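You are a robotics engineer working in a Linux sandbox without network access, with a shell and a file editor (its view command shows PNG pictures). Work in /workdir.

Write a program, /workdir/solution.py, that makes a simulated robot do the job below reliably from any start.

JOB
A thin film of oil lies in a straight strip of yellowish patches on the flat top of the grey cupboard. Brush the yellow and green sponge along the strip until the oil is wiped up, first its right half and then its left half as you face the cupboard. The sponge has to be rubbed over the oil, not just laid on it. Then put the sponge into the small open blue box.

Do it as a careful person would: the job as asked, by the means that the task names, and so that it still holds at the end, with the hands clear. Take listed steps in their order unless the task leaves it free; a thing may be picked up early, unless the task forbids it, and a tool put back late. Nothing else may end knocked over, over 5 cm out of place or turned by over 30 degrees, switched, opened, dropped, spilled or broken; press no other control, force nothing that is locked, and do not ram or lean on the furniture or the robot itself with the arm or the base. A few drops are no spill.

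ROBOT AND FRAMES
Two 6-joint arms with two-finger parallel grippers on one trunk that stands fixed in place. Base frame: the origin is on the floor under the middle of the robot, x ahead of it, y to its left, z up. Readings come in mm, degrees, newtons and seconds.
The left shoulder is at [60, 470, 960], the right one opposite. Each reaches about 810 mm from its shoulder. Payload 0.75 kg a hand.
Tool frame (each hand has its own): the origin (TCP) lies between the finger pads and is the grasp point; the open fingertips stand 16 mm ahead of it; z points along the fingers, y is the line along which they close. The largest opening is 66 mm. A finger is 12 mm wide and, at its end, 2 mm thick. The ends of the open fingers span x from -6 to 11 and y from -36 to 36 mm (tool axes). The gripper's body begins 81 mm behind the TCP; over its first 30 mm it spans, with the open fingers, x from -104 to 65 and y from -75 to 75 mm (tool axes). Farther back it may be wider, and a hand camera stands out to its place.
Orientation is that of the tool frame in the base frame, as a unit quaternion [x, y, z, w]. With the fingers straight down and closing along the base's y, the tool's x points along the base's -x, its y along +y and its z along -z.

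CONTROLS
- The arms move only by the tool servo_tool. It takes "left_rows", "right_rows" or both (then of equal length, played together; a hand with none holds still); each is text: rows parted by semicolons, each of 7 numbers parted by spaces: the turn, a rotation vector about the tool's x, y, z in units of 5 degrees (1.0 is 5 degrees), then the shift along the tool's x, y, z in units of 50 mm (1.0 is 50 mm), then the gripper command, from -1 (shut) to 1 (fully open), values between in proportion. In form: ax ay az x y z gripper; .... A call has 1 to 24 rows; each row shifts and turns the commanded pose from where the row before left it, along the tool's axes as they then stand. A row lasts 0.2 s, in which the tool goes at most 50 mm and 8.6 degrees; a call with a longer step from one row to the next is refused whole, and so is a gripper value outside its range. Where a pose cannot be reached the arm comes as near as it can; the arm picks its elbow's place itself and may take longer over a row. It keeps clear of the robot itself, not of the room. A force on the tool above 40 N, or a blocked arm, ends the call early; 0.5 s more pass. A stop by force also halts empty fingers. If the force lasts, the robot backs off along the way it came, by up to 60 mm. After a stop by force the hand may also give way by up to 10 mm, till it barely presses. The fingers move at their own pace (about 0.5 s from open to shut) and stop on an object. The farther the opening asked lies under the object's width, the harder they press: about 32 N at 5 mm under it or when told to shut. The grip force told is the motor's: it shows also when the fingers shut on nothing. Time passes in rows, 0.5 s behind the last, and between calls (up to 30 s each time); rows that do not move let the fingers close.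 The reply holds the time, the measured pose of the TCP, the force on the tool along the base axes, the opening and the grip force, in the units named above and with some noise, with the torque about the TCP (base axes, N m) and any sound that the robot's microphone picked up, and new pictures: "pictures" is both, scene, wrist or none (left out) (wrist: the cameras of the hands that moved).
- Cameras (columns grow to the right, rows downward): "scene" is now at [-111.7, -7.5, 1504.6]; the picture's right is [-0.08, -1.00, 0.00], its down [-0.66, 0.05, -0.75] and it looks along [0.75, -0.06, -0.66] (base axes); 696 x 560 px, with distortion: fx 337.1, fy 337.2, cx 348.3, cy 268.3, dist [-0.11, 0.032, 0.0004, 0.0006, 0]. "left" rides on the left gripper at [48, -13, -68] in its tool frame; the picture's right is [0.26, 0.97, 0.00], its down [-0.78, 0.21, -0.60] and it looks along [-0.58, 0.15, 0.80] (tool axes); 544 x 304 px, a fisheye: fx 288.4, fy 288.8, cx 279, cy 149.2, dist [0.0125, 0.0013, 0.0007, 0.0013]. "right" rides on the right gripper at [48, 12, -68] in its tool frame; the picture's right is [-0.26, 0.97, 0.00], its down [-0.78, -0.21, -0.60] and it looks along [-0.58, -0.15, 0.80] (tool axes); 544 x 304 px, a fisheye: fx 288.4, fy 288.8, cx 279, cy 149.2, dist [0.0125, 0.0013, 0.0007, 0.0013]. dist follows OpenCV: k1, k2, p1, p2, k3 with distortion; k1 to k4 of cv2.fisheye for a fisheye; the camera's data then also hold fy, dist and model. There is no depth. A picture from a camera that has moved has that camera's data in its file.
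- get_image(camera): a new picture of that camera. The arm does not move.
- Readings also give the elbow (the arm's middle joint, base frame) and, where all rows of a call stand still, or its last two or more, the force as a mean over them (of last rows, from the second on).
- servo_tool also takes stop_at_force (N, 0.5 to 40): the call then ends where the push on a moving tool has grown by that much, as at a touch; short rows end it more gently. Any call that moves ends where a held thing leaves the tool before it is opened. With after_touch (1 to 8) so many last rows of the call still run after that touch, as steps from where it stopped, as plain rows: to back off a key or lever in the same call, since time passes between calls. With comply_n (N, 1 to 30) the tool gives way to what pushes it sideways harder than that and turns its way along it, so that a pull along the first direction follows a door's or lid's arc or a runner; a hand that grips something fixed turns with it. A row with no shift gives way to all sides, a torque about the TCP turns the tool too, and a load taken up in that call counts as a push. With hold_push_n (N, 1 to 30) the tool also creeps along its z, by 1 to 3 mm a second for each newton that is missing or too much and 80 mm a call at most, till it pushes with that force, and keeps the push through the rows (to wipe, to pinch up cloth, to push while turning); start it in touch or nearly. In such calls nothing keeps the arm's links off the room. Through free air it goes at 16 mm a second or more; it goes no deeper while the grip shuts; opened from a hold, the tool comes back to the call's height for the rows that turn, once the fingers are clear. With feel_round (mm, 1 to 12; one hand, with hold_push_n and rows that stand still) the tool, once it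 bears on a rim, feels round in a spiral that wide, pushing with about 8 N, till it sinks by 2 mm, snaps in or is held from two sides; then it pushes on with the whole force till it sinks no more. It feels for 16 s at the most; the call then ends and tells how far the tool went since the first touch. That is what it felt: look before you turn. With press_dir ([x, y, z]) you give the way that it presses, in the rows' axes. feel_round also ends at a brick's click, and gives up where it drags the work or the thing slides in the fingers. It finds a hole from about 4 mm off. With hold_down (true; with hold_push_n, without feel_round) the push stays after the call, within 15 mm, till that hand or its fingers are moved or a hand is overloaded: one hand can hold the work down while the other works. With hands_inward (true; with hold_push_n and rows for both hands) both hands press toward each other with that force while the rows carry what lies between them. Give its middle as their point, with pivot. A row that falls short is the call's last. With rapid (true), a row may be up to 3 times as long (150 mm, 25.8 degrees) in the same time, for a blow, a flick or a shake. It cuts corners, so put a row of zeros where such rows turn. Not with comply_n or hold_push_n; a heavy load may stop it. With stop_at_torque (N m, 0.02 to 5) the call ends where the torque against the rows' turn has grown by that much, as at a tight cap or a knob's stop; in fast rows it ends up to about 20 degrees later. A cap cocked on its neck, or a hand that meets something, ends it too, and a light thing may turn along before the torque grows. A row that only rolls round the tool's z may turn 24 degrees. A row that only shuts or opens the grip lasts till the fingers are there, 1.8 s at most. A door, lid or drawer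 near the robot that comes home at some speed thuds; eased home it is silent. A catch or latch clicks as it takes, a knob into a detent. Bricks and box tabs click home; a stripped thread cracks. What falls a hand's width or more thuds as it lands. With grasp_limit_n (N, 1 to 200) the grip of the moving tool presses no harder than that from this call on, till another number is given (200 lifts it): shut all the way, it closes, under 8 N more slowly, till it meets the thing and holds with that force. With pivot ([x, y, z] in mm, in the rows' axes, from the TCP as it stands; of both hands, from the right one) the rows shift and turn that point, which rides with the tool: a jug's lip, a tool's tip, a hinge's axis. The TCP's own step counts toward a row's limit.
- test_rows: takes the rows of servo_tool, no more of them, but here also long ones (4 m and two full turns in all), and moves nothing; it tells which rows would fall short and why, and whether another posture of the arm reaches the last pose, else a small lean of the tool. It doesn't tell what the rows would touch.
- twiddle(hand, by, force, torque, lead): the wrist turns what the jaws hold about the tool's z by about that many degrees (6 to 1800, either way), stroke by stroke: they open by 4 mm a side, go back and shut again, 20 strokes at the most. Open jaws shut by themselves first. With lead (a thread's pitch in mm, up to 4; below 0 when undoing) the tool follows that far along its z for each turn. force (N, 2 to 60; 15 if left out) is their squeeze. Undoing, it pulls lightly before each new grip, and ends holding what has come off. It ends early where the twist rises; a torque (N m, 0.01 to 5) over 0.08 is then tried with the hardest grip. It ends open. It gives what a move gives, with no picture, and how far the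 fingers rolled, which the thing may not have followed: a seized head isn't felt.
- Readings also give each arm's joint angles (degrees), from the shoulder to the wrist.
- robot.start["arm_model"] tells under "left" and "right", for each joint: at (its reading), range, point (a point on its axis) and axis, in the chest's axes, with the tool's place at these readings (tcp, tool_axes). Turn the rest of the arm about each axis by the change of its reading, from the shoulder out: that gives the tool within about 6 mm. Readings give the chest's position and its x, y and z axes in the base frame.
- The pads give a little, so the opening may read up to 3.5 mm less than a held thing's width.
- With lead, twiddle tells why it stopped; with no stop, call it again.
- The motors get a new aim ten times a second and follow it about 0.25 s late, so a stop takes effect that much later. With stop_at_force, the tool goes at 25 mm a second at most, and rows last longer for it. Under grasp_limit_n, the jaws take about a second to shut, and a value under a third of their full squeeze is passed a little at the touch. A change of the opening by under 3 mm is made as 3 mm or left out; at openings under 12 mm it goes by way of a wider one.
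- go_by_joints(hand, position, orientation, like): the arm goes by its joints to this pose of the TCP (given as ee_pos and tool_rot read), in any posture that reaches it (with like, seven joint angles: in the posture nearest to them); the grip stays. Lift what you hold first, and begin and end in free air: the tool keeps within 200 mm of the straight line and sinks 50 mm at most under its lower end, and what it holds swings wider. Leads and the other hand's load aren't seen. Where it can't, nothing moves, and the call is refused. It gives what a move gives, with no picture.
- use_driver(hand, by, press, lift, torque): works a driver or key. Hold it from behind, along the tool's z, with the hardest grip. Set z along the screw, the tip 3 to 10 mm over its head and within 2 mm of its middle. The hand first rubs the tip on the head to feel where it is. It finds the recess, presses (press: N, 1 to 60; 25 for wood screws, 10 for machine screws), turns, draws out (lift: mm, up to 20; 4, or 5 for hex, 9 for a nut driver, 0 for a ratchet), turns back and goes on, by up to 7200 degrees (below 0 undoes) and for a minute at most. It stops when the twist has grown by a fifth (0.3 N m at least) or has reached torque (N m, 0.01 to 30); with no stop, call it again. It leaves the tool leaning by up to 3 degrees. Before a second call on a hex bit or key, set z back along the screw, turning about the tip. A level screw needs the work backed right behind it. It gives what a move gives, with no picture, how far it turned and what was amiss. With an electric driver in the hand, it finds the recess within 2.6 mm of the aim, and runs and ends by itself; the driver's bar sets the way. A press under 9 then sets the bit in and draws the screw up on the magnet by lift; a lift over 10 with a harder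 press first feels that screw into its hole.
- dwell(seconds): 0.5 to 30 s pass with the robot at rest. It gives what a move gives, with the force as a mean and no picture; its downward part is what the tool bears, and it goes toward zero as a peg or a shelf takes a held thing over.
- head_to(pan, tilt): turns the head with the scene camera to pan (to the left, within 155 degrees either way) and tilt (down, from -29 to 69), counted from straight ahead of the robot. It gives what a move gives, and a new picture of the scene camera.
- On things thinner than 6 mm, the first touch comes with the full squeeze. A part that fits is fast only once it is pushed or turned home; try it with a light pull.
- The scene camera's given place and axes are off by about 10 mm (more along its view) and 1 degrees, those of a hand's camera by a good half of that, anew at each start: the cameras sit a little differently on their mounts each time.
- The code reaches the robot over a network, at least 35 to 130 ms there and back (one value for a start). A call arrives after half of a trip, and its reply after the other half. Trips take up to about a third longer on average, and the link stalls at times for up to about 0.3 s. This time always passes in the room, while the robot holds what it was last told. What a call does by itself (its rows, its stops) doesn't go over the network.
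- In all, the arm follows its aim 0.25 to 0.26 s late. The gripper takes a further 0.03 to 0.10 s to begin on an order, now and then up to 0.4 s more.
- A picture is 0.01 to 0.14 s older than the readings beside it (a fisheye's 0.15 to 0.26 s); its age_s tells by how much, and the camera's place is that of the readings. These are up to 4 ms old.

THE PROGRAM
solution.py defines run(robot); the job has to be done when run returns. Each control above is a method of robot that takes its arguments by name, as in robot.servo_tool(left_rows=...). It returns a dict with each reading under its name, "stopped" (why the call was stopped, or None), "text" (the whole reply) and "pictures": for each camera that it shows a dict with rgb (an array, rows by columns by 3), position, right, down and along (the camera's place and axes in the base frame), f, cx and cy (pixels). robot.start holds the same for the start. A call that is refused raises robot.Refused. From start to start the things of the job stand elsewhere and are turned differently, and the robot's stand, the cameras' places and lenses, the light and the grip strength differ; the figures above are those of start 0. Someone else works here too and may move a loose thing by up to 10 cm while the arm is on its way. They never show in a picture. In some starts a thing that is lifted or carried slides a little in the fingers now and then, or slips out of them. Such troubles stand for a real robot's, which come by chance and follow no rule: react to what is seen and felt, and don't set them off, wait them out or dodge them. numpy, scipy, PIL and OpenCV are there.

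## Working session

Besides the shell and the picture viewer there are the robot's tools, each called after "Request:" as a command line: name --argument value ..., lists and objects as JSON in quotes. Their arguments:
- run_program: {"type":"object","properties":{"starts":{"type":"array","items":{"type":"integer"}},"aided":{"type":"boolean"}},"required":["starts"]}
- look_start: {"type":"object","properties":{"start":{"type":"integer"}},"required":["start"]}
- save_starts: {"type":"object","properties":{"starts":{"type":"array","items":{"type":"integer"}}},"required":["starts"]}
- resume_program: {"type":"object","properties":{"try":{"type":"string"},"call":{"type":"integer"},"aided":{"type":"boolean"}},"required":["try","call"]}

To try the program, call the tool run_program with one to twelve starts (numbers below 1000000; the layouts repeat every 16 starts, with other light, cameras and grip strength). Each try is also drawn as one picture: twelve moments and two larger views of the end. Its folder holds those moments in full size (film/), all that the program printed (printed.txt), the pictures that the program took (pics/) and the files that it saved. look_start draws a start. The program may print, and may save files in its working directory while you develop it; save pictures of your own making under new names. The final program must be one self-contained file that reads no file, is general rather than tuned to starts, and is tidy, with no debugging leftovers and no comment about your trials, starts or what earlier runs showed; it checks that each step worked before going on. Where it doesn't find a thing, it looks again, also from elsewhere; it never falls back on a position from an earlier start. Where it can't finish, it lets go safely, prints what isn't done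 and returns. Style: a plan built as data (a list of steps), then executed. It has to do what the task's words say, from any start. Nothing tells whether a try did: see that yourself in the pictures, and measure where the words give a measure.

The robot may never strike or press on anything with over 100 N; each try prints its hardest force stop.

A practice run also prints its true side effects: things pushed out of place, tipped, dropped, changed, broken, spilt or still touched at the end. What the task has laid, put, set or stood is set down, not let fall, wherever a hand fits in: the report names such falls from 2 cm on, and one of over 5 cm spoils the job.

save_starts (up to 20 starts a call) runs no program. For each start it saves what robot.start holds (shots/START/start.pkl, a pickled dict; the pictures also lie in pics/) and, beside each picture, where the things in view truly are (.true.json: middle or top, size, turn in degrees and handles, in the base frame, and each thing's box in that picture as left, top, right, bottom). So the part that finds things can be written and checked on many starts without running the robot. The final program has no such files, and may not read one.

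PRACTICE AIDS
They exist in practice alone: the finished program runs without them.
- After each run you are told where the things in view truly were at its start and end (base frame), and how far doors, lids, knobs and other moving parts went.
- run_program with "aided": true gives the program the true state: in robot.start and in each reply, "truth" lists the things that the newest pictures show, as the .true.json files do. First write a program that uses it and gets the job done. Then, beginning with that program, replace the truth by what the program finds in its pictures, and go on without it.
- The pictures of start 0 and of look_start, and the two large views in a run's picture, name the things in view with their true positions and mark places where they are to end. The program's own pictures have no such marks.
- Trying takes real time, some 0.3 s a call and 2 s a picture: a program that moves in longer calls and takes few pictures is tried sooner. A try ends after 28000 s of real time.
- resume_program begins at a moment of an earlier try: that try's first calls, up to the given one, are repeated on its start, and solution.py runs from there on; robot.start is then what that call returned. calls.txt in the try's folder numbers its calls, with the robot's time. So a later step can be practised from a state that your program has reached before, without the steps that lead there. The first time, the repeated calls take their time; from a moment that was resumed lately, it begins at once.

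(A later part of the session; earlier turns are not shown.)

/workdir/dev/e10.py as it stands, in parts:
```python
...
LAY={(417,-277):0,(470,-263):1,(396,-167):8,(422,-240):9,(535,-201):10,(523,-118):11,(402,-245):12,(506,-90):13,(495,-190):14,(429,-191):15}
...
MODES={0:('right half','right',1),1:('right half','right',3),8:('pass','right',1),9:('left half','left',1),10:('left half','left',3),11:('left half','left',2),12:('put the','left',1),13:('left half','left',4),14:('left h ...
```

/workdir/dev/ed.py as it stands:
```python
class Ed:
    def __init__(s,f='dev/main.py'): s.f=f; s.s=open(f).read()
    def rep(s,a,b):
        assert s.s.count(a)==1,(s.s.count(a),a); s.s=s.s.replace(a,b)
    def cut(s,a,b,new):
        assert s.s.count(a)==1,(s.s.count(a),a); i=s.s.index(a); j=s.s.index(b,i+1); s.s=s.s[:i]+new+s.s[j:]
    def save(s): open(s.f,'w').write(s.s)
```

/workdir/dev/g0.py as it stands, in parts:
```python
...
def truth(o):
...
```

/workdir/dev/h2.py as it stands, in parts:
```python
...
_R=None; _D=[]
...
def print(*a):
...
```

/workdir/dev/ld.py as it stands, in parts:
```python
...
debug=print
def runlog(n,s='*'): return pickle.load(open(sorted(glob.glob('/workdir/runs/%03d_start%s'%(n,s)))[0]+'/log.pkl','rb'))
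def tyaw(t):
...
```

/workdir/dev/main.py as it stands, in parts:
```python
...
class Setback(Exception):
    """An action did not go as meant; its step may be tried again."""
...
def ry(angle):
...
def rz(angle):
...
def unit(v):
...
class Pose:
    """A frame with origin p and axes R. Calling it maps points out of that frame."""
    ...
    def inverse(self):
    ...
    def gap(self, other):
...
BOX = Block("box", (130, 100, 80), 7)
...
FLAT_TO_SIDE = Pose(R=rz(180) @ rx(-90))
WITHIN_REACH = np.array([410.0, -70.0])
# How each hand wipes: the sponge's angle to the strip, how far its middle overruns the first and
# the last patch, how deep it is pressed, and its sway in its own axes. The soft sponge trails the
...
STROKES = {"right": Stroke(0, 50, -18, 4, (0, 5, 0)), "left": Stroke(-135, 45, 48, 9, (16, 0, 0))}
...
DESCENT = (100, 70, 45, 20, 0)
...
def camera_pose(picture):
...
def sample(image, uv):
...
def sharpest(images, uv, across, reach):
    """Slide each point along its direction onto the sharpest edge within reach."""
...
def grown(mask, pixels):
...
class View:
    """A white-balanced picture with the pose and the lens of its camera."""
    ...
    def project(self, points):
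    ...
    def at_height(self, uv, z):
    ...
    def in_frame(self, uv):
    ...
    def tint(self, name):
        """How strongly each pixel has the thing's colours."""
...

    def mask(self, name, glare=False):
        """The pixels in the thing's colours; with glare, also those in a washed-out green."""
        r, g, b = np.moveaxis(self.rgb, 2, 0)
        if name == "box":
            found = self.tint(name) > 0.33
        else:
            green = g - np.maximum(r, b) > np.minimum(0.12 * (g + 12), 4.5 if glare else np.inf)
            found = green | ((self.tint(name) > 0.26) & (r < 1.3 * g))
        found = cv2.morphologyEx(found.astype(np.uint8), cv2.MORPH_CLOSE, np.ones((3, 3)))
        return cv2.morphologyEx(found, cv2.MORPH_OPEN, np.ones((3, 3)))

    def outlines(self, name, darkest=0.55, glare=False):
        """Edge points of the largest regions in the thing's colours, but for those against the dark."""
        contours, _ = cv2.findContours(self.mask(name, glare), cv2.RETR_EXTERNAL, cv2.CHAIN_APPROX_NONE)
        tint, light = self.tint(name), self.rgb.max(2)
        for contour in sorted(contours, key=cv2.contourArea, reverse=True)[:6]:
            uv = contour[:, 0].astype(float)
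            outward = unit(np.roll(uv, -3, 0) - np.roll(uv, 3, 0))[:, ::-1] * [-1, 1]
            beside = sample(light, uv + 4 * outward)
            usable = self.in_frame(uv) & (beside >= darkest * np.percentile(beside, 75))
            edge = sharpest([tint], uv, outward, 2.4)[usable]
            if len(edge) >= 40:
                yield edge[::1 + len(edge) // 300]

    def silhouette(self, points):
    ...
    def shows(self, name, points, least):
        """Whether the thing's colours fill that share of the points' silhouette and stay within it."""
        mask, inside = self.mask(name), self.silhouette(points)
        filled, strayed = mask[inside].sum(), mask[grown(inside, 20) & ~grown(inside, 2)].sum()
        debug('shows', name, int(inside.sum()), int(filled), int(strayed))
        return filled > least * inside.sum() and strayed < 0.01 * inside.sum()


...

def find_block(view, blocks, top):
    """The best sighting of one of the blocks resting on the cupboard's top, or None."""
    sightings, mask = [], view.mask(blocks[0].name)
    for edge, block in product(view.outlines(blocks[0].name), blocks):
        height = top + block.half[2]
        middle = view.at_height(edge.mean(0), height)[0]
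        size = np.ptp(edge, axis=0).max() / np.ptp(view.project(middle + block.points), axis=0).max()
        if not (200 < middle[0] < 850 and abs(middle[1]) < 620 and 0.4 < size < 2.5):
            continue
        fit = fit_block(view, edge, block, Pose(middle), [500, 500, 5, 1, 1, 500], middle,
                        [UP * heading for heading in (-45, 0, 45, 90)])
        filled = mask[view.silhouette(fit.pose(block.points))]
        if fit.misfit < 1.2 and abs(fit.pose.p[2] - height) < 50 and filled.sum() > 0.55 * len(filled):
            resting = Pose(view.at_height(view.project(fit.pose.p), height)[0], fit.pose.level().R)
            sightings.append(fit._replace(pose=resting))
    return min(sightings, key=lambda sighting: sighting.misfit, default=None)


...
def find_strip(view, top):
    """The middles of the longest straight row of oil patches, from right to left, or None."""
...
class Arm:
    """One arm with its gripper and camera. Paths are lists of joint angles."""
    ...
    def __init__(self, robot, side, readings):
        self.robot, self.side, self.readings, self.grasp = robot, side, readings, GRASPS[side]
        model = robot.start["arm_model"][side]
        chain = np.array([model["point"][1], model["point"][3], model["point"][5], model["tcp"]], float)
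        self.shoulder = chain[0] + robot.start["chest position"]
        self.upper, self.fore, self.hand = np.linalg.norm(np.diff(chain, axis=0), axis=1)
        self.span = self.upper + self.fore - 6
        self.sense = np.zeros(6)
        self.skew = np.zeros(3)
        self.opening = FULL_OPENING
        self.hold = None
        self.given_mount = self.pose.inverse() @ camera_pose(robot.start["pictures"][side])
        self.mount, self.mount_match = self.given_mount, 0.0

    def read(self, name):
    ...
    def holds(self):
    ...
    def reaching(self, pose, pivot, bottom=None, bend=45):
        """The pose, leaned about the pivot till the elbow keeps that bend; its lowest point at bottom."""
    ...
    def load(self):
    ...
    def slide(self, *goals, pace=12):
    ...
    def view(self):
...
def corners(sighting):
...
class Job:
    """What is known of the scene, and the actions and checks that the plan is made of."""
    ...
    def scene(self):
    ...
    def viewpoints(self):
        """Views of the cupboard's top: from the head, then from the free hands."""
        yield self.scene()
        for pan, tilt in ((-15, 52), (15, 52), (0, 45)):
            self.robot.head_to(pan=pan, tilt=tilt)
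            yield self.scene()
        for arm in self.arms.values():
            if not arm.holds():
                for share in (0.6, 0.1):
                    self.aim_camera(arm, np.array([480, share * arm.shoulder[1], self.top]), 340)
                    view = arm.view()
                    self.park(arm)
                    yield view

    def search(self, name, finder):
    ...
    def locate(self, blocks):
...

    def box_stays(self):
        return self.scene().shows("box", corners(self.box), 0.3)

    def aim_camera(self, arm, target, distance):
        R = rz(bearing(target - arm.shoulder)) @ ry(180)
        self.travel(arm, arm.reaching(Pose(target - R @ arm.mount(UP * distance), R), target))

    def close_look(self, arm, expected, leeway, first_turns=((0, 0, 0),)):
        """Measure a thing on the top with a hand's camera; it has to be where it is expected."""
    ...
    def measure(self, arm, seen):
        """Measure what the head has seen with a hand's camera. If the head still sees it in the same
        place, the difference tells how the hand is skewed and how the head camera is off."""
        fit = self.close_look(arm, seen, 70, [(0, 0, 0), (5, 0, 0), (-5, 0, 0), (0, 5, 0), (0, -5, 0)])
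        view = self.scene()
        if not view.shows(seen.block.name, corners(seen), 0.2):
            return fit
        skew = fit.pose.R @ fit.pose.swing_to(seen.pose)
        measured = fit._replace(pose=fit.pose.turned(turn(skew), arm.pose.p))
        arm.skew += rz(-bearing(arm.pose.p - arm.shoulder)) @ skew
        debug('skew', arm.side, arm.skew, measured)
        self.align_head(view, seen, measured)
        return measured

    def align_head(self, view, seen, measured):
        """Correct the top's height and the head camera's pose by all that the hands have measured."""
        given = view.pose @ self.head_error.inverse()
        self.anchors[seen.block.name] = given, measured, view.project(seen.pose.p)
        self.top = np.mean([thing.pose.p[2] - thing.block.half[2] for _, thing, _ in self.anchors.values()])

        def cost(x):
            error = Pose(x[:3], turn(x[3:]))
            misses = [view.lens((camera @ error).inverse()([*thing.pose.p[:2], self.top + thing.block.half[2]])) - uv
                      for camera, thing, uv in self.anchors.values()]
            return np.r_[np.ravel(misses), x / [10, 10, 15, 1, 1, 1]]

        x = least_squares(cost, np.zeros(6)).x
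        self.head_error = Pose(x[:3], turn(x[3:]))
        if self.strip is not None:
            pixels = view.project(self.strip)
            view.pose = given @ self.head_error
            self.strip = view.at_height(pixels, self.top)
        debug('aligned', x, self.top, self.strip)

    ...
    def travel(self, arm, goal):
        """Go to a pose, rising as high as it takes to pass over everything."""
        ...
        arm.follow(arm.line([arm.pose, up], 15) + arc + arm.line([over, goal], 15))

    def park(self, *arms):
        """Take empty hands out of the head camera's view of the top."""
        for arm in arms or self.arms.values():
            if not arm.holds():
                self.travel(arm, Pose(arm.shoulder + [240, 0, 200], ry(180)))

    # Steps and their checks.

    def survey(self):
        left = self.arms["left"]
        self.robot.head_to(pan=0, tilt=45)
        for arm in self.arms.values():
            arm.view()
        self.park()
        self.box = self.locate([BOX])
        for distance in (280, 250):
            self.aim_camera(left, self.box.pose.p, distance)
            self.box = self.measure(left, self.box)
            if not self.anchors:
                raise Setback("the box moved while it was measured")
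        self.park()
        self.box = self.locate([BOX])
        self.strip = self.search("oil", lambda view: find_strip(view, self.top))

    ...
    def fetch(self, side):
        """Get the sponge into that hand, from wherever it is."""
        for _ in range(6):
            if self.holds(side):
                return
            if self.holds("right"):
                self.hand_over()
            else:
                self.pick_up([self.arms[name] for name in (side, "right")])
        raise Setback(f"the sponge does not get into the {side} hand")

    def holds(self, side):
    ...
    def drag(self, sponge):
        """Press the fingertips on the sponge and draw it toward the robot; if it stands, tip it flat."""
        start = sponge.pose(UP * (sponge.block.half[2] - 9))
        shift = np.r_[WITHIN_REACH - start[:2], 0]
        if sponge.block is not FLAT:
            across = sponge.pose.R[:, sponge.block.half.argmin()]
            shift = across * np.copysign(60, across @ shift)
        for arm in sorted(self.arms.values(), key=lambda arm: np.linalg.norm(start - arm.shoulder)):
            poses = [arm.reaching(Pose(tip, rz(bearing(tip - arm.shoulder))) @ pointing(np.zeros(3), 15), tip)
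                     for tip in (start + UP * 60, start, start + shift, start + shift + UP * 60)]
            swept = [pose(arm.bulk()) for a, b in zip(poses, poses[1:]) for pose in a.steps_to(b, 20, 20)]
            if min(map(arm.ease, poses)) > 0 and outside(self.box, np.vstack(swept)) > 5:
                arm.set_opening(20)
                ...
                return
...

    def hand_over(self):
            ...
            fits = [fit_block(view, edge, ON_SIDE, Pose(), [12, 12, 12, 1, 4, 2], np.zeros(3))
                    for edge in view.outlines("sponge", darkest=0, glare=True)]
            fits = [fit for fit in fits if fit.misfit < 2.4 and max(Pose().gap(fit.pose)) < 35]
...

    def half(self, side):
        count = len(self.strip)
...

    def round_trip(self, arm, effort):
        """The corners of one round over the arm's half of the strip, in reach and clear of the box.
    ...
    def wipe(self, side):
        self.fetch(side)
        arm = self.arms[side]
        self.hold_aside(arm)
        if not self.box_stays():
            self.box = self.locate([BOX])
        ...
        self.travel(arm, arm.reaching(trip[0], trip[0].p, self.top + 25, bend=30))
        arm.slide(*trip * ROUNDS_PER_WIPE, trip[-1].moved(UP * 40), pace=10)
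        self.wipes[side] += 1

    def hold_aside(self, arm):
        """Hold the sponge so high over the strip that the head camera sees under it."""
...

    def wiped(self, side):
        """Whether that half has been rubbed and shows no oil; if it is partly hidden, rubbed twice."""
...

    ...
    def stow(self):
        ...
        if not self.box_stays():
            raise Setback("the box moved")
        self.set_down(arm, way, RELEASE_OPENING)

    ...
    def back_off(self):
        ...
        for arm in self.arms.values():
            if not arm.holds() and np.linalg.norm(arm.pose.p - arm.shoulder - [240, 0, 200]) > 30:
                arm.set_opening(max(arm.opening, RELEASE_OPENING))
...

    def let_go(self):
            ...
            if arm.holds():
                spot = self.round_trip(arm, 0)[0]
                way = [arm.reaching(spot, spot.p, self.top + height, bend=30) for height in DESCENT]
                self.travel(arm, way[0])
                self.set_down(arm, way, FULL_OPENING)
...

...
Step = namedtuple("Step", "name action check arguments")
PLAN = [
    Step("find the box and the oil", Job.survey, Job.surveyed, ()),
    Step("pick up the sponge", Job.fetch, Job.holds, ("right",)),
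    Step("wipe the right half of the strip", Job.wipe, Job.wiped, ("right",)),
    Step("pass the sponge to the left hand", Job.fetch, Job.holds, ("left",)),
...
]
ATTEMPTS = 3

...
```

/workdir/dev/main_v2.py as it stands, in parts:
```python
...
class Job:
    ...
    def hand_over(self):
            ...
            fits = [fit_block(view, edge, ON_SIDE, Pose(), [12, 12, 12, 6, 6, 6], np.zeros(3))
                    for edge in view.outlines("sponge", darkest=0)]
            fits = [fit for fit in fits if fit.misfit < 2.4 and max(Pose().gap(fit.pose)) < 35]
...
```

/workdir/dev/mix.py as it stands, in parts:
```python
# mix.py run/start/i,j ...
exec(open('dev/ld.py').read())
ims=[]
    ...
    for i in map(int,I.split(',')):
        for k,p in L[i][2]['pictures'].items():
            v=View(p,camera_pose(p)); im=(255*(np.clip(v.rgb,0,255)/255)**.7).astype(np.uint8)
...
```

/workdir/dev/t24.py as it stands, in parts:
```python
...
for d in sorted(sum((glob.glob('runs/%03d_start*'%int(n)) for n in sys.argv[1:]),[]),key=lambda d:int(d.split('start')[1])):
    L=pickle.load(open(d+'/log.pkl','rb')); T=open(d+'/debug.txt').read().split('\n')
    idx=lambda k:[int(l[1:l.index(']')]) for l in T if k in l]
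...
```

View /workdir/dev/a.png

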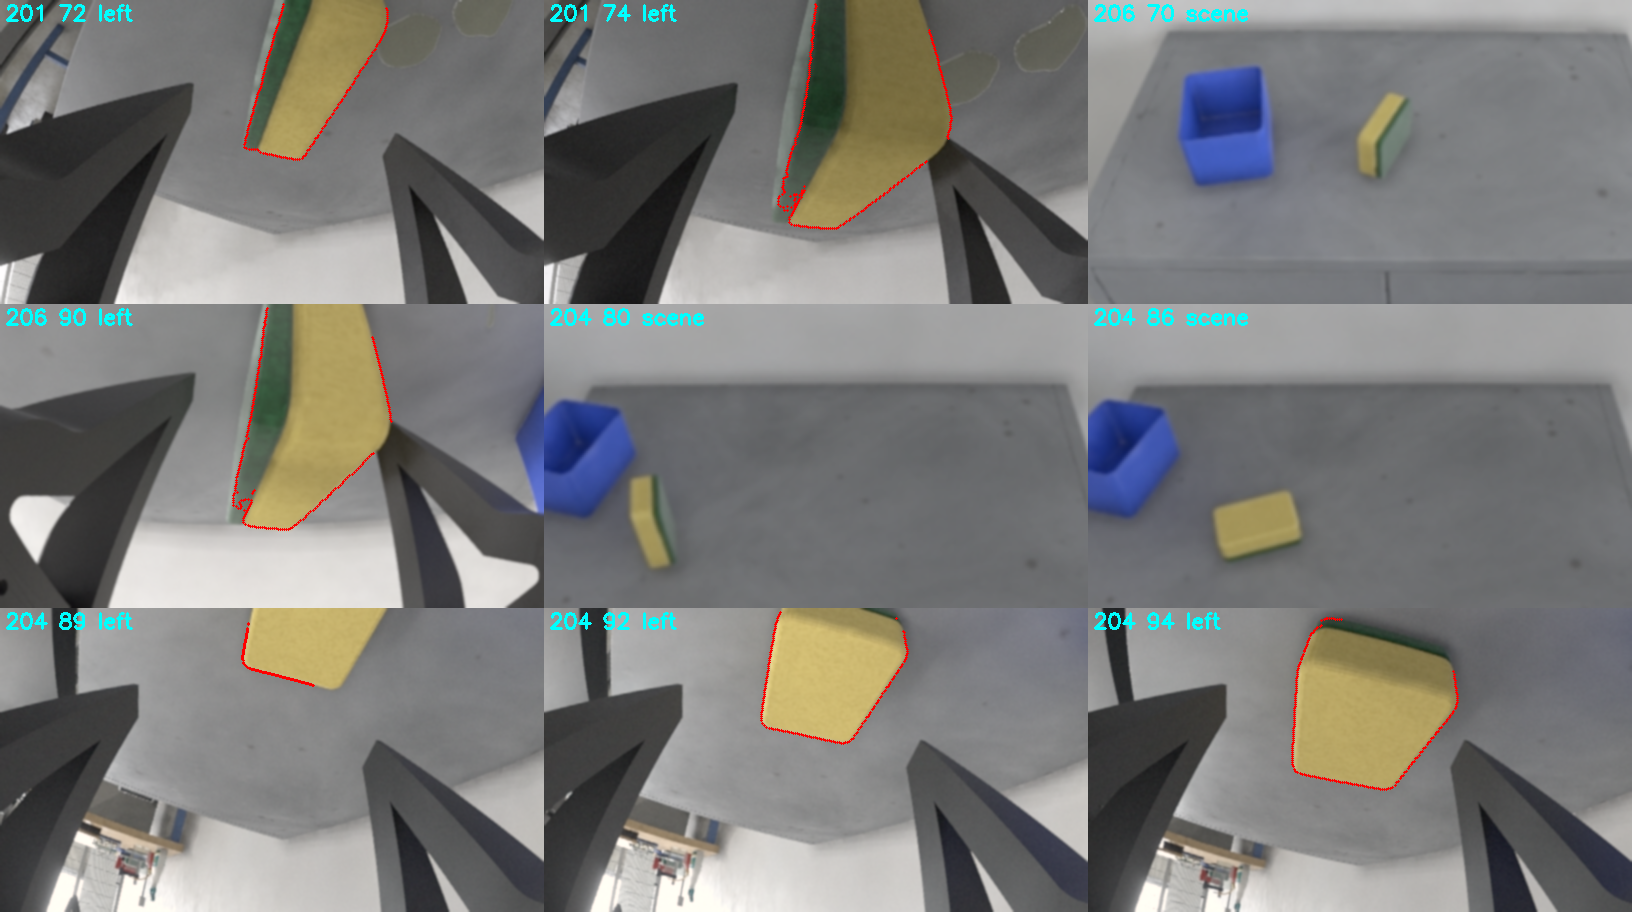

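```bash
cd /workdir; cat > /tmp/e.py <<'E'
exec(open('dev/ed.py').read())
e=Ed()
e.cut('    def mask(self, name, glare=False):','        tint, light = self.tint(name)','''    def green(self):
        """The pixels in the green of the sponge's pad, be it deep or washed out by glare."""
        r, g, b = np.moveaxis(self.rgb, 2, 0)
        excess = g - np.maximum(r, b)
        pale = (excess > np.maximum(4.5, 0.04 * g)) & (g - r > 0.6 * (g - b)) & (g < 215)
        return pale | (excess > 0.12 * (g + 12))

    def mask(self, name):
        if name == "box":
            found = self.tint(name) > 0.33
        else:
            found = self.green() | ((self.tint(name) > 0.26) & (self.rgb[..., 0] < 1.3 * self.rgb[..., 1]))
        found = cv2.morphologyEx(found.astype(np.uint8), cv2.MORPH_CLOSE, np.ones((3, 3)))
        return cv2.morphologyEx(found, cv2.MORPH_OPEN, np.ones((3, 3)))

    def outlines(self, name, darkest=0.55):
        """Edge points of the largest regions in the thing's colours, but for those against the dark."""
        contours, _ = cv2.findContours(self.mask(name), cv2.RETR_EXTERNAL, cv2.CHAIN_APPROX_NONE)
''')
e.rep('''            beside = sample(light, uv + 4 * outward)
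            usable = self.in_frame(uv) & (beside >= darkest * np.percentile(beside, 75))
            edge = sharpest([tint], uv, outward, 2.4)[usable]
''','''            beside = sample(light, uv + 4 * outward) * self.in_frame(uv)
            edge = sharpest([tint], uv, outward, 2.4)[beside > darkest * np.percentile(beside, 75)]
''')
e.rep(', darkest=0, glare=True)',', darkest=0)')
e.rep('''    return min(sightings, key=lambda sighting: sighting.misfit, default=None)
''','''    debug('cands', [(int(s.block.half[2]), round(float(s.misfit), 2), round(float(mottling(view, s)), 2)) for s in sightings])
    return min(sightings, key=lambda sighting: sighting.misfit + 4 * mottling(view, sighting), default=None)
''')
e.rep('''def find_block(view, blocks, top):''','''def mottling(view, sighting):
    """How far the broad face toward the camera is from having one colour. A flat and a standing
    sponge can have the same outline; this tells them apart."""
    block, pose, _ = sighting
    thin = block.half.argmin()
    facing = block.points[:, thin] * pose.inverse()(view.pose.p)[thin] > 0
    share = view.green()[view.silhouette(pose(block.points[facing]))].mean()
    return min(share, 1 - share)


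def find_block(view, blocks, top):''')
e.rep('''        self.align_head(view, seen, measured)
        return measured''','''        if "sponge" not in self.anchors:
            self.align_head(view, seen, measured)
        return measured''')
e.save()
E
python3 /tmp/e.py; ls shots | wc -l; nproc
cat > dev/t26.py <<'E'
# sponge finder on every logged scene picture in which it was looked for
exec(open('dev/ld.py').read())
import multiprocessing as mp
def job(d):
    global debug
    out=[]; L=pickle.load(open(d+'/log.pkl','rb')); T=open(d+'/debug.txt').read().split('\n')
    I=[int(l[1:l.index(']')]) for l in T if 'found sponge' in l]+([70,94] if d.endswith('023_start206') else [])
    for i in I:
        if 'scene' not in L[i][2]['pictures']: continue
        p=L[i][2]['pictures']['scene']; v=View(p,camera_pose(p)); c=[]; debug=lambda *a:c.append(a[1])
        f=find_block(v,SPONGE,900); t=[t for t in L[i][2]['truth'] if 'sponge' in t['name']][0]
        m=v.mask('sponge')>0; top=v.silhouette(np.array([[340,-330,900],[680,-330,900],[680,330,900],[340,330,900.]]))
        stray=(m&top&~grown(v.silhouette(corners(f)),3)).sum() if f else -1
        out.append((d[5:],i,t['centre'][2],c[0],None if f is None else int(f.block.half[2]),int(stray)))
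    return out
with mp.Pool(4) as P:
    for o in P.map(job,sorted(glob.glob('runs/01[3457]_*')+glob.glob('runs/02[23]_*'))):
        for r in o: print(*r,'' if r[4] and abs(r[4]+900-r[2])<3 else 'WRONG')
E
time python3 dev/t26.py
```

```text
16
2
013_start0 13 916.0 [(15, 0.33, 0.07)] 15 0 
013_start11 12 916.0 [(15, 0.33, 0.05), (47, 1.11, 0.35)] 15 0 
013_start14 12 916.0 [(15, 0.3, 0.03), (32, 0.94, 0.48)] 15 0 
014_start1 13 916.0 [(15, 0.3, 0.01), (32, 0.87, 0.48)] 15 0 
014_start10 13 916.0 [(15, 0.29, 0.05)] 15 0 
014_start13 12 916.0 [(15, 0.29, 0.02), (32, 0.77, 0.47)] 15 0 
014_start15 13 916.0 [(15, 0.32, 0.0), (32, 0.45, 0.42)] 15 0 
014_start2 12 916.0 [(15, 0.29, 0.08), (32, 1.06, 0.45)] 15 0 
014_start3 12 916.0 [(15, 0.33, 0.09), (47, 1.14, 0.39)] 15 0 
014_start4 13 916.0 [(15, 0.26, 0.03)] 15 0 
014_start5 12 916.0 [(15, 0.25, 0.01), (32, 1.12, 0.37)] 15 0 
014_start6 13 916.0 [(15, 0.32, 0.0), (32, 0.88, 0.49)] 15 0 
014_start7 13 916.0 [(15, 0.18, 0.02), (32, 0.7, 0.41)] 15 0 
014_start8 12 916.0 [(15, 0.33, 0.13)] 15 0 
014_start9 13 916.0 [(15, 0.28, 0.02), (32, 0.62, 0.44)] 15 0 
015_start10 13 916.0 [(15, 0.29, 0.05)] 15 0 
015_start101 12 916.0 [(15, 0.34, 0.06), (32, 0.96, 0.41)] 15 0 
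015_start102 12 916.0 [(15, 0.25, 0.02), (32, 0.72, 0.49)] 15 0 
015_start103 12 916.0 [(15, 0.28, 0.02), (32, 1.14, 0.4)] 15 0 
015_start104 13 916.0 [(15, 0.26, 0.05)] 15 0 
015_start105 13 916.0 [(15, 0.35, 0.02), (32, 0.56, 0.42)] 15 0 
015_start106 13 916.0 [(15, 0.24, 0.07), (32, 1.13, 0.49)] 15 0 
015_start107 12 916.0 [(15, 0.33, 0.02), (47, 0.92, 0.37)] 15 0 
015_start108 12 916.0 [(15, 0.28, 0.01), (32, 0.86, 0.31)] 15 0 
015_start109 12 916.0 [(15, 0.3, 0.06), (32, 0.71, 0.48)] 15 0 
015_start110 13 916.0 [(15, 0.33, 0.03), (32, 0.99, 0.48)] 15 0 
015_start12 12 916.0 [(15, 0.25, 0.04), (32, 0.84, 0.31)] 15 0 
017_start1 16 916.0 [(15, 0.32, 0.06), (32, 0.85, 0.49)] 15 0 
017_start10 16 916.0 [(15, 0.31, 0.06)] 15 0 
017_start106 16 916.0 [(15, 0.29, 0.09), (32, 1.13, 0.5)] 15 0 
017_start107 15 916.0 [(15, 0.33, 0.01), (47, 0.92, 0.38)] 15 0 
017_start108 15 916.0 [(15, 0.29, 0.01), (32, 0.82, 0.3)] 15 0 
017_start110 16 916.0 [(15, 0.34, 0.06), (32, 0.96, 0.49)] 15 0 
017_start111 16 916.0 [(15, 0.3, 0.02), (32, 0.47, 0.42)] 15 0 
017_start112 15 916.0 [(15, 0.4, 0.02)] 15 0 
017_start113 16 916.0 [(15, 0.28, 0.04), (32, 0.78, 0.49)] 15 0 
017_start114 16 916.0 [(15, 0.32, 0.03), (32, 1.02, 0.42)] 15 0 
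017_start12 15 916.0 [(15, 0.25, 0.03), (32, 0.83, 0.31), (47, 1.13, 0.36)] 15 0 
017_start7 16 916.0 [(15, 0.24, 0.03), (32, 0.91, 0.41)] 15 0 
022_start106 16 916.0 [(15, 0.26, 0.1), (32, 1.06, 0.5)] 15 0 
022_start110 16 916.0 [(15, 0.3, 0.04), (32, 0.94, 0.49)] 15 0 
022_start200 16 916.0 [(15, 0.28, 0.01)] 15 0 
022_start201 16 916.0 [(15, 0.26, 0.02), (32, 0.57, 0.43)] 15 0 
022_start202 16 916.0 [(15, 0.3, 0.04), (32, 1.18, 0.5)] 15 0 
022_start203 15 916.0 [(15, 0.39, 0.01), (47, 0.69, 0.35)] 15 0 
022_start204 15 916.0 [(15, 0.27, 0.06)] 15 0 
022_start205 15 916.0 [(15, 0.31, 0.03), (32, 0.85, 0.47)] 15 0 
022_start206 15 916.0 [(15, 0.33, 0.0), (32, 1.08, 0.46)] 15 0 
022_start207 15 916.0 [(15, 0.27, 0.03), (32, 0.42, 0.45)] 15 0 
022_start208 16 916.0 [(15, 0.39, 0.06)] 15 0 
022_start209 16 916.0 [(15, 0.32, 0.04), (32, 0.81, 0.47)] 15 0 
023_start200 16 916.0 [(15, 0.3, 0.02)] 15 0 
023_start200 57 916.0 [(15, 0.36, 0.02), (32, 0.81, 0.45)] 15 0 
023_start201 16 916.0 [(15, 0.27, 0.03), (32, 0.56, 0.43)] 15 0 
023_start201 66 932.0 [(32, 0.3, 0.04)] 32 0 
023_start201 78 932.0 [(15, 1.14, 0.5), (32, 0.31, 0.04)] 32 0 
023_start202 16 916.0 [(15, 0.28, 0.05), (32, 1.17, 0.49)] 15 0 
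023_start203 15 916.0 [(15, 0.35, 0.01), (47, 0.65, 0.35)] 15 0 
023_start203 67 916.0 [(15, 0.37, 0.06)] 15 0 
023_start203 74 916.0 [(15, 0.33, 0.06)] 15 0 
023_start204 15 916.0 [(15, 0.28, 0.07)] 15 0 
023_start204 80 947.0 [(32, 0.6, 0.15), (47, 0.57, 0.2)] 32 0 WRONG
023_start204 86 916.0 [(15, 0.33, 0.0), (32, 0.31, 0.04)] 15 0 
023_start204 100 916.0 [(15, 0.32, 0.0), (32, 0.3, 0.03)] 15 0 
023_start204 108 916.0 [(15, 0.25, 0.0), (32, 0.81, 0.0)] 15 0 
023_start205 15 916.0 [(15, 0.32, 0.04), (32, 0.83, 0.47)] 15 0 
023_start205 76 916.0 [(15, 0.26, 0.05), (32, 1.04, 0.48)] 15 0 
023_start205 83 916.0 [(15, 0.29, 0.04), (32, 1.1, 0.43)] 15 0 
023_start206 15 916.0 [(15, 0.34, 0.0), (32, 1.14, 0.45)] 15 0 
023_start206 70 932.0 [(32, 0.49, 0.1)] 32 0 
023_start206 94 932.0 [(32, 0.57, 0.07)] 32 0 
023_start207 15 916.0 [(15, 0.26, 0.03), (32, 0.38, 0.45)] 15 0 
023_start207 78 916.0 [(15, 0.37, 0.16), (32, 0.73, 0.44)] 15 0 
023_start207 85 916.0 [(15, 0.29, 0.07), (32, 0.44, 0.47)] 15 0 
023_start208 16 916.0 [(15, 0.34, 0.06)] 15 0 
023_start208 45 916.0 [(15, 0.29, 0.06)] 15 0 
023_start209 16 916.0 [(15, 0.31, 0.04), (32, 0.81, 0.49)] 15 0 
023_start209 48 916.0 [(15, 0.28, 0.02), (32, 0.5, 0.43)] 15 0 
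real	0m40.025s
user	1m5.778s
sys	0m10.679s
```

```bash
cd /workdir; for d in runs/013_* runs/014_* runs/015_start12; do echo $d $(grep -m1 "found oil" $d/debug.txt | cut -d' ' -f4-) $(grep -m1 "found sponge" $d/debug.txt | cut -d' ' -f4-12) $(grep -m1 "found box" $d/debug.txt | cut -d' ' -f4-9); done
```

```text
runs/013_start0 [[510, -19], [511, 31], [510, 80], [511, 129]] sponge15 [ 415.7 -272.1 915.7] hd 120.8 mis box40 [481.3 238.2 940. ] hd
runs/013_start11 [[518, -15], [520, 34], [516, 84], [517, 135]] sponge15 [ 531.3 -112.4 918.7] hd -13.9 mis box40 [623.4 222.6 940. ] hd
runs/013_start14 [[462, -18], [464, 31], [461, 80], [461, 131]] sponge15 [ 497.7 -187.9 916.3] hd 105.4 mis box40 [478. 261.6 940. ]
runs/014_start1 [[418, -71], [419, -21], [416, 29], [416, 81]] sponge15 [ 480.4 -265.9 917.2] hd 89.6 mis box40 [484.5 261.3 940. ] hd
runs/014_start10 [[451, -75], [453, -25], [452, 27], [454, 78]] sponge15 [ 523.8 -209.9 917.2] hd 112.8 mis box40 [591.1 280.1 940. ] hd
runs/014_start13 [[466, 29], [466, 78], [464, 127], [464, 178]] sponge15 [511.5 -89.8 916.6] hd 102.7 mis 0.28 ERR box40 [599. 338.3 940. ]
runs/014_start15 [[471, -74], [471, -24], [468, 27], [467, 78]] sponge15 [ 441.3 -196.6 916.6] hd 76.2 mis box40 [592.9 297.2 940. ] hd
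runs/014_start2 [[466, -18], [466, 32], [464, 83], [464, 133]] sponge15 [ 402.9 -177.3 916. ] hd 101.4 box40 [388.9 323.8 940. ] hd
runs/014_start3 [[467, -17], [468, 33], [465, 82], [465, 132]] sponge15 [ 417.9 -140.6 920.1] hd 146.7 mis box40 [432.2 292.9 940. ] hd
runs/014_start4 [[460, -29], [461, 21], [459, 71], [460, 122]] sponge15 [ 405.5 -299.9 920.3] hd 12.2 mis box40 [412.5 304.6 940. ] hd
runs/014_start5 [[466, -17], [467, 32], [464, 82], [464, 133]] sponge15 [ 375.9 -139.3 918.5] hd 41.8 mis box40 [487.9 317.5 940. ] hd
runs/014_start6 [[465, -26], [467, 24], [464, 74], [464, 125]] sponge15 [ 517.5 -282.4 917.7] hd 84.9 mis box40 [512.3 353.3 940. ] hd
runs/014_start7 [[463, -18], [464, 32], [461, 82], [461, 133]] sponge15 [ 502.2 -292.7 915.8] hd 8.6 mis box40 [580.2 336.6 940. ] hd
runs/014_start8 [[466, -62], [469, -14], [465, 34], [467, 84]] sponge15 [ 403.2 -155.3 916.7] hd -165.3 mis box40 [566.9 225.8 940. ] hd
runs/014_start9 [[510, -68], [512, -19], [510, 31], [512, 82]] sponge15 [ 420. -237.5 916.9] hd 48.0 box40 [421.5 261.1 940. ] hd
runs/015_start12 [[413, 32], [415, 80], [412, 130], [413, 180]] sponge15 [ 404.7 -240.7 916.5] hd -9.0 mis box40 [522.3 434.8 940. ] hd
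```

```bash
cd /workdir; cat > /tmp/e.py <<'E'
exec(open('dev/ed.py').read())
e=Ed()
e.rep('WITHIN_REACH = np.array([410.0, -70.0])\n','BEFORE_RIGHT_ARM = np.array([420.0, -200.0])\n')
e.rep('''        shift = np.r_[WITHIN_REACH - start[:2], 0]
''','''        shift = np.r_[BEFORE_RIGHT_ARM - start[:2], 0]
        shift = unit(shift) * min(np.linalg.norm(shift), 130)
''')
e.rep('draw it toward the robot;','draw it toward the right arm;')
e.rep('''        for _ in range(6):
            if self.holds(side):''','''        for _ in range(8):
            if self.holds(side):''')
e.rep('''        if self.strip is not None:
            pixels = view.project(self.strip)
            view.pose = given @ self.head_error
            self.strip = view.at_height(pixels, self.top)
        debug('aligned', x, self.top, self.strip)''','''        debug('aligned', x, self.top)''')
e.rep('''        self.box = self.locate([BOX])
        self.strip = self.search("oil", lambda view: find_strip(view, self.top))

    def surveyed(self):
        return self.strip is not None
''','''        self.box = self.locate([BOX])

    def surveyed(self):
        return "box" in self.anchors
''')
e.rep('''            if not self.anchors:''','''            if not self.surveyed():''')
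e.cut('    def hold_aside(self, arm):','    def wiped(self, side):','')
e.rep('''    def half(self, side):''','''    def find_oil(self):
        self.clear_view()
        self.strip = self.search("oil", lambda view: find_strip(view, self.top))

    def oil_found(self):
        return self.strip is not None

    def half(self, side):''')
e.cut('    def park(self, *arms):','    # Steps and their checks.','''    def aside(self, arm, height):
        """The pose that holds the sponge at a height over a bare part of the top."""
        spot = BEFORE_RIGHT_ARM if arm.side == "right" else self.half("left")[0, :2] - [25, 20]
        frame = Pose([*spot, self.top], rz(90 + STROKES[arm.side].angle))
        return arm.reaching(frame @ arm.hold, frame.p, self.top + height)

    def park(self, *arms):
        """Take the hands out of the head camera's view of the top."""
        for arm in arms or sorted(self.arms.values(), key=Arm.holds):
            self.travel(arm, self.aside(arm, 150) if arm.holds() else arm.home)

''')
e.rep('        self.clear_view()\n','        self.park()\n')
e.rep('''        arm = self.arms[side]
        self.hold_aside(arm)
''','''        arm = self.arms[side]
        self.park()
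''')
e.rep('''        for arm in self.arms.values():
            if arm.holds():
                self.hold_aside(arm)
''','')
e.rep('        self.hold_aside(arm)\n','        self.park()\n')
e.rep('''                spot = self.round_trip(arm, 0)[0]
                way = [arm.reaching(spot, spot.p, self.top + height, bend=30) for height in DESCENT]
''','''                way = [self.aside(arm, height) for height in DESCENT]
''')
e.rep('np.linalg.norm(arm.pose.p - arm.shoulder - [240, 0, 200]) > 30','arm.pose.gap(arm.home)[0] > 30')
e.rep('''        self.sense = np.zeros(6)
        self.skew''','''        self.home = Pose(self.shoulder + [240, 0, 200], ry(180))
        self.sense = np.zeros(6)
        self.skew''')
e.rep('''    Step("find the box and the oil", Job.survey, Job.surveyed, ()),
    Step("pick up the sponge", Job.fetch, Job.holds, ("right",)),
''','''    Step("find the box", Job.survey, Job.surveyed, ()),
    Step("pick up the sponge", Job.fetch, Job.holds, ("right",)),
    Step("find the oil", Job.find_oil, Job.oil_found, ()),
''')
e.rep('ATTEMPTS = 3','ATTEMPTS = 4')
e.save()
E
python3 /tmp/e.py; sed -n '/def survey(self)/,/def holds(self, side)/p' dev/main.py; grep -E "Setback|close box|shows box|found box|skew left" runs/015_start106/debug.txt runs/017_start106/debug.txt runs/022_start106/debug.txt | cut -c1-190
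```

```text
    def survey(self):
        left = self.arms["left"]
        self.robot.head_to(pan=0, tilt=45)
        for arm in self.arms.values():
            arm.view()
        self.park()
        self.box = self.locate([BOX])
        for distance in (280, 250):
            self.aim_camera(left, self.box.pose.p, distance)
            self.box = self.measure(left, self.box)
            if not self.surveyed():
                raise Setback("the box moved while it was measured")
        self.park()
        self.box = self.locate([BOX])

    def surveyed(self):
        return "box" in self.anchors

    def fetch(self, side):
        """Get the sponge into that hand, from wherever it is."""
        for _ in range(8):
            if self.holds(side):
                return
            if self.holds("right"):
                self.hand_over()
            else:
                self.pick_up([self.arms[name] for name in (side, "right")])
        raise Setback(f"the sponge does not get into the {side} hand")

    def holds(self, side):
runs/015_start106/debug.txt:[6] found box box40 [569.2 251.1 940. ] hd 130.5 mis 0.50 ERR [-49.8 -22.9   0. ]
runs/015_start106/debug.txt:[8] close box40 [618.8 270.6 939.8] hd 130.5 mis 0.66 ERR [-0.2 -3.4 -0.2] tip [ 93.6 106.8 101.6] slant [ 7.  -0.7  4.7]
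runs/015_start106/debug.txt:[9] shows box 2371 1638 0
runs/015_start106/debug.txt:[11] found box box40 [621.  270.6 939.8] hd 134.4 mis 0.28 ERR [ 2.  -3.4 -0.2]
runs/015_start106/debug.txt:[34] shows box 2197 1968 0
runs/015_start106/debug.txt:[55] shows box 2197 1391 0
runs/015_start106/debug.txt:[67] found box box40 [621.3 271.8 939.3] hd 133.0 mis 0.33 ERR [ 2.3 -2.2 -0.7]
runs/015_start106/debug.txt:[70] shows box 2212 1805 0
runs/015_start106/debug.txt:[78] found box box40 [614.5 259.  939.3] hd 129.7 mis 0.31 ERR [ 1.5 -2.  -0.7]
runs/017_start106/debug.txt:[6] found box box40 [568.2 250.9 940. ] hd -50.1 mis 0.47 ERR [-50.8 -23.1   0. ]
runs/017_start106/debug.txt:[8] close box40 [603.1 268.1 925.4] hd -45.7 mis 0.39 ERR [-15.9  -5.9 -14.6] tip [-110.  -119.1  137.6] slant [-6.9  1.5  4.5]
runs/017_start106/debug.txt:[9] shows box 2373 1852 0
runs/017_start106/debug.txt:[9] skew left [ 5.8 -4.1 -4.5] box40 [620.5 265.6 941.7] hd -50.1 mis 0.39 ERR [ 1.5 -8.4  1.7]
runs/017_start106/debug.txt:[11] close box40 [619.1 269.6 943.2] hd -50.1 mis 0.34 ERR [ 0.1 -4.4  3.2] tip [-77.1 -75.4  96.5] slant [-0.2 -0.6 -0. ]
runs/017_start106/debug.txt:[12] shows box 2142 1865 0
runs/017_start106/debug.txt:[12] skew left [ 6.2 -3.7 -4.5] box40 [618.7 270.8 942.8] hd -50.1 mis 0.34 ERR [-0.3 -3.2  2.8]
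runs/017_start106/debug.txt:[14] found box box40 [548.1 269.3 942.8] hd -42.8 mis 0.24 ERR [ 2.1 -2.7  2.8]
runs/017_start106/debug.txt:[37] shows box 2515 2280 0
runs/017_start106/debug.txt:[58] shows box 2504 2046 0
runs/017_start106/debug.txt:[70] found box box40 [549.1 270.5 940.8] hd -43.8 mis 0.26 ERR [ 3.1 -1.5  0.8]
runs/017_start106/debug.txt:[73] shows box 2489 1935 0
runs/017_start106/debug.txt:[81] found box box40 [535.1 270.5 940.8] hd -45.9 mis 0.29 ERR [ 3.1 -1.5  0.8]
runs/022_start106/debug.txt:[6] found box box40 [568.3 251.  940. ] hd -50.4 mis 0.48 ERR [-50.7 -23.    0. ]
runs/022_start106/debug.txt:[8] close box40 [602.9 267.7 925.8] hd -45.5 mis 0.38 ERR [-16.1  -6.3 -14.2] tip [-110.4 -116.9  138. ] slant [-6.7  1.6  5.1]
runs/022_start106/debug.txt:[9] shows box 2373 1854 0
runs/022_start106/debug.txt:[9] skew left [ 5.5 -4.2 -5.1] box40 [619.8 263.1 941.6] hd -50.4 mis 0.38 ERR [  0.8 -10.9   1.6]
runs/022_start106/debug.txt:[11] close box40 [618.8 268.1 942.7] hd -50.6 mis 0.37 ERR [-0.2 -5.9  2.7] tip [-75.5 -77.1  94.7] slant [-0.6 -0.8 -0.1]
runs/022_start106/debug.txt:[12] shows box 2142 1834 0
runs/022_start106/debug.txt:[12] skew left [ 6.4 -3.7 -4.9] box40 [618.7 270.3 942.4] hd -50.4 mis 0.37 ERR [-0.3 -3.7  2.4]
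runs/022_start106/debug.txt:[14] found box box40 [620.1 270.2 942.4] hd -45.1 mis 0.26 ERR [ 1.1 -3.8  2.4]
runs/022_start106/debug.txt:[37] shows box 2209 1965 0
runs/022_start106/debug.txt:[59] shows box 2209 1576 0
runs/022_start106/debug.txt:[71] found box box40 [619.8 271.1 940.6] hd -46.0 mis 0.32 ERR [ 0.8 -2.9  0.6]
runs/022_start106/debug.txt:[74] shows box 2196 1821 0
runs/022_start106/debug.txt:[95] found box box40 [620.2 267.  940.6] hd -45.5 mis 0.36 ERR [ 0.2 -3.   0.6]
```

```bash
cd /workdir; cat runs/01[57]_*/debug.txt runs/02[23]_*/debug.txt | grep "shows box" | awk '{printf "%.2f %d %s\n",$5/$4,$6,$1}' | sort -n | head -8 | tr '\n' ';'; echo; cat runs/01[57]_*/debug.txt runs/02[23]_*/debug.txt | grep "shows" | awk '$6>0' | tr '\n' ';'; echo;  grep "shows sponge" runs/017_*/debug.txt runs/02[23]_*/debug.txt | awk '{printf "%.2f %d %s\n",$5/$4,$6,$1}' | sort -n | head -24 | tr '\n' ';'
cat > /tmp/e.py <<'E'
exec(open('dev/ed.py').read())
e=Ed()
e.cut('    def box_stays(self):','    def aim_camera','''    def box_stays(self, least=0.3):
        return self.scene().shows("box", corners(self.box), least)

    def track_box(self):
        self.park()
        if not self.box_stays():
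            self.box = self.locate([BOX])

''')
e.rep('return filled > least * inside.sum()','return filled >= least * inside.sum()')
e.rep('self.close_look(arm, seen, 70,','self.close_look(arm, seen, 120,')
e.rep('''corners(seen), 0.2):
            return fit
''','''corners(seen), 0.2):
            if fit.pose.gap(seen.pose)[0] > 35:
                raise Setback(f"the {seen.block.name} has been moved")
            return fit
''')
e.rep('''            if not self.surveyed():
                raise Setback("the box moved while it was measured")
''','')
e.rep('return "box" in self.anchors\n','return "box" in self.anchors and self.box_stays()\n')
e.rep('''        self.park()
        seen = self.sponge =''','''        self.track_box()
        seen = self.sponge =''')
e.rep('''        self.park()
        if not self.box_stays():
            self.box = self.locate([BOX])
        trip =''','''        self.track_box()
        trip =''')
e.rep('''        arm.slide(*trip * ROUNDS''','''        if not self.box_stays(least=0):
            raise Setback("the box has been moved")
        arm.slide(*trip * ROUNDS''')
e.rep('raise Setback("the box moved")','raise Setback("the box has been moved")')
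e.save()
E
python3 /tmp/e.py
cat >> dev/e10.py <<'E'
FAR={10:(95,30),11:(90,40),13:(70,70)}
_pk=Job.pick_up
def pk(s,arms):
    global BEFORE_RIGHT_ARM
    c=_R.truth0['centre']; lay=LAY[int(c[0]),int(c[1])]
    if lay in FAR and not hasattr(s,'far'):
        s.far=1; old=BEFORE_RIGHT_ARM; BEFORE_RIGHT_ARM=np.array(c[:2])+FAR[lay]
        try: s.sponge=s.locate(SPONGE); s.drag(s.sponge)
        finally: BEFORE_RIGHT_ARM=old
        s.park(); s.scene(); print('MOVED to',_R.truth['sponge']['centre'])
    return _pk(s,arms)
Job.pick_up=pk
for k in FAR: MODES[k]=('none','left',1)
MODES[0]=('left half','left',5); MODES[1]=('put the','left',1); MODES[8]=('left half','left',4); MODES[15]=('left half','left',6)
E
cat dev/main.py dev/h2.py dev/e10.py > solution.py
```

```text
0.42 0 [56];0.63 0 [55];0.69 0 [60];0.69 0 [9];0.71 0 [59];0.74 0 [76];0.74 0 [96];0.75 0 [77];
[86] shows sponge 1188 337 201;[79] shows sponge 1396 0 6;[86] shows sponge 1085 632 2;[109] shows sponge 1013 453 128;[77] shows sponge 1045 0 257;
0.00 0 runs/017_start110/debug.txt:[105];0.00 0 runs/017_start110/debug.txt:[126];0.00 0 runs/017_start110/debug.txt:[84];0.00 0 runs/023_start204/debug.txt:[115];0.00 0 runs/023_start204/debug.txt:[99];0.00 257 runs/023_start207/debug.txt:[77];0.00 6 runs/023_start204/debug.txt:[79];0.11 0 runs/022_start203/debug.txt:[19];0.14 0 runs/017_start106/debug.txt:[82];0.14 0 runs/022_start203/debug.txt:[97];0.15 0 runs/023_start203/debug.txt:[147];0.16 0 runs/022_start106/debug.txt:[96];0.16 0 runs/023_start203/debug.txt:[19];0.17 0 runs/017_start107/debug.txt:[85];0.17 0 runs/017_start12/debug.txt:[84];0.17 0 runs/022_start200/debug.txt:[98];0.17 0 runs/022_start204/debug.txt:[96];0.18 0 runs/022_start206/debug.txt:[98];0.18 0 runs/023_start200/debug.txt:[127];0.18 0 runs/023_start202/debug.txt:[133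];0.19 0 runs/017_start108/debug.txt:[83];0.19 0 runs/017_start111/debug.txt:[82];0.19 0 runs/022_start202/debug.txt:[95];0.19 0 runs/022_start207/debug.txt:[94];
```

Request:
run_program --starts '[200,201,202,203,204,205,206,207,208,209]' --aided true

```text
start 200: the program ran to its end; ended at 386 s after 170 calls; force stops 0; side effects: none; picture: runs/024_start200/film.png
truly, at the start (base frame, mm): sponge middle [396.0, -167.0, 916.0]; sample box middle [583.0, 242.0, 940.0], turned 118.0 degrees
truly, at the end (base frame, mm): sponge middle [588.0, 248.0, 936.0]; sample box middle [584.0, 242.0, 940.0], turned 118.0 degrees
INJECT ('left half', 'left', 4)
[485.0, 34.0, 916.0]
Setback in 'wipe the left half of the strip': the sponge slipped out of the fingers
Done: the oil is wiped up and the sponge is in the box.

start 201: the program ran to its end; ended at 275 s after 146 calls; force stops 0; side effects: none; picture: runs/024_start201/film.png
truly, at the start (base frame, mm): sponge middle [422.0, -240.0, 916.0]; sample box middle [408.0, 276.0, 940.0], turned -97.0 degrees
truly, at the end (base frame, mm): sponge middle [420.0, 272.0, 936.0]; sample box middle [409.0, 276.0, 940.0], turned -97.0 degrees
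INJECT ('left half', 'left', 1)
[425.0, -38.0, 916.0]
Setback in 'wipe the left half of the strip': the sponge slipped out of the fingers
Done: the oil is wiped up and the sponge is in the box.

start 202: the program ran to its end; ended at 260 s after 117 calls; force stops 0; side effects: none; picture: runs/024_start202/film.png
truly, at the start (base frame, mm): sponge middle [535.0, -201.0, 916.0]; sample box middle [619.0, 274.0, 940.0], turned -137.0 degrees
truly, at the end (base frame, mm): sponge middle [623.0, 272.0, 936.0]; sample box middle [621.0, 272.0, 940.0], turned -137.0 degrees
MOVED to [628.0, -183.0, 916.0]
Done: the oil is wiped up and the sponge is in the box.

start 203: the program ran to its end; ended at 277 s after 120 calls; force stops 0; side effects: none; picture: runs/024_start203/film.png
truly, at the start (base frame, mm): sponge middle [523.0, -118.0, 916.0]; sample box middle [641.0, 233.0, 940.0], turned 91.0 degrees
truly, at the end (base frame, mm): sponge middle [642.0, 225.0, 936.0]; sample box middle [641.0, 233.0, 940.0], turned 91.0 degrees
MOVED to [615.0, -73.0, 916.0]
Done: the oil is wiped up and the sponge is in the box.

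start 204: the program ran to its end; ended at 262 s after 128 calls; force stops 0; side effects: none; picture: runs/024_start204/film.png
truly, at the start (base frame, mm): sponge middle [402.0, -245.0, 916.0]; sample box middle [499.0, 415.0, 940.0], turned -104.0 degrees
truly, at the end (base frame, mm): sponge middle [508.0, 416.0, 936.0]; sample box middle [499.0, 415.0, 940.0], turned -104.0 degrees
INJECT ('put the', 'left', 1)
[456.0, 265.0, 932.0]
Setback in 'put the sponge into the box and take the hands away': the sponge slipped out of the fingers
Done: the oil is wiped up and the sponge is in the box.

start 205: the program ran to its end; ended at 356 s after 147 calls; force stops 0; side effects: none; picture: runs/024_start205/film.png
truly, at the start (base frame, mm): sponge middle [506.0, -90.0, 916.0]; sample box middle [598.0, 317.0, 940.0], turned -24.0 degrees
truly, at the end (base frame, mm): sponge middle [615.0, 308.0, 936.0]; sample box middle [602.0, 313.0, 940.0], turned -21.0 degrees
MOVED to [580.0, -13.0, 916.0]
Done: the oil is wiped up and the sponge is in the box.

start 206: the program ran to its end; ended at 336 s after 165 calls; force stops 0; side effects: none; picture: runs/024_start206/film.png
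truly, at the start (base frame, mm): sponge middle [495.0, -190.0, 916.0]; sample box middle [486.0, 256.0, 940.0], turned -79.0 degrees
truly, at the end (base frame, mm): sponge middle [491.0, 239.0, 936.0]; sample box middle [481.0, 255.0, 940.0], turned -79.0 degrees
INJECT ('left half', 'left', 3)
[485.0, 24.0, 916.0]
Setback in 'wipe the left half of the strip': the sponge slipped out of the fingers
Done: the oil is wiped up and the sponge is in the box.

start 207: the program ran to its end; ended at 210 s after 101 calls; force stops 0; side effects: none; picture: runs/024_start207/film.png
truly, at the start (base frame, mm): sponge middle [429.0, -191.0, 916.0]; sample box middle [589.0, 285.0, 940.0], turned -18.0 degrees
truly, at the end (base frame, mm): sponge middle [603.0, 282.0, 936.0]; sample box middle [589.0, 285.0, 940.0], turned -18.0 degrees
Done: the oil is wiped up and the sponge is in the box.

start 208: the program ran to its end; ended at 216 s after 105 calls; force stops 0; side effects: none; picture: runs/024_start208/film.png
truly, at the start (base frame, mm): sponge middle [417.0, -277.0, 916.0]; sample box middle [483.0, 262.0, 940.0], turned -15.0 degrees
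truly, at the end (base frame, mm): sponge middle [477.0, 254.0, 936.0]; sample box middle [481.0, 260.0, 940.0], turned -15.0 degrees
Done: the oil is wiped up and the sponge is in the box.

start 209: the program ran to its end; ended at 333 s after 164 calls; force stops 0; side effects: none; picture: runs/024_start209/film.png
truly, at the start (base frame, mm): sponge middle [470.0, -263.0, 916.0]; sample box middle [471.0, 248.0, 940.0], turned -143.0 degrees
truly, at the end (base frame, mm): sponge middle [475.0, 257.0, 936.0]; sample box middle [473.0, 245.0, 940.0], turned -143.0 degrees
INJECT ('put the', 'left', 1)
[391.0, 195.0, 947.0]
Setback in 'put the sponge into the box and take the hands away': the sponge slipped out of the fingers
Done: the oil is wiped up and the sponge is in the box.
```

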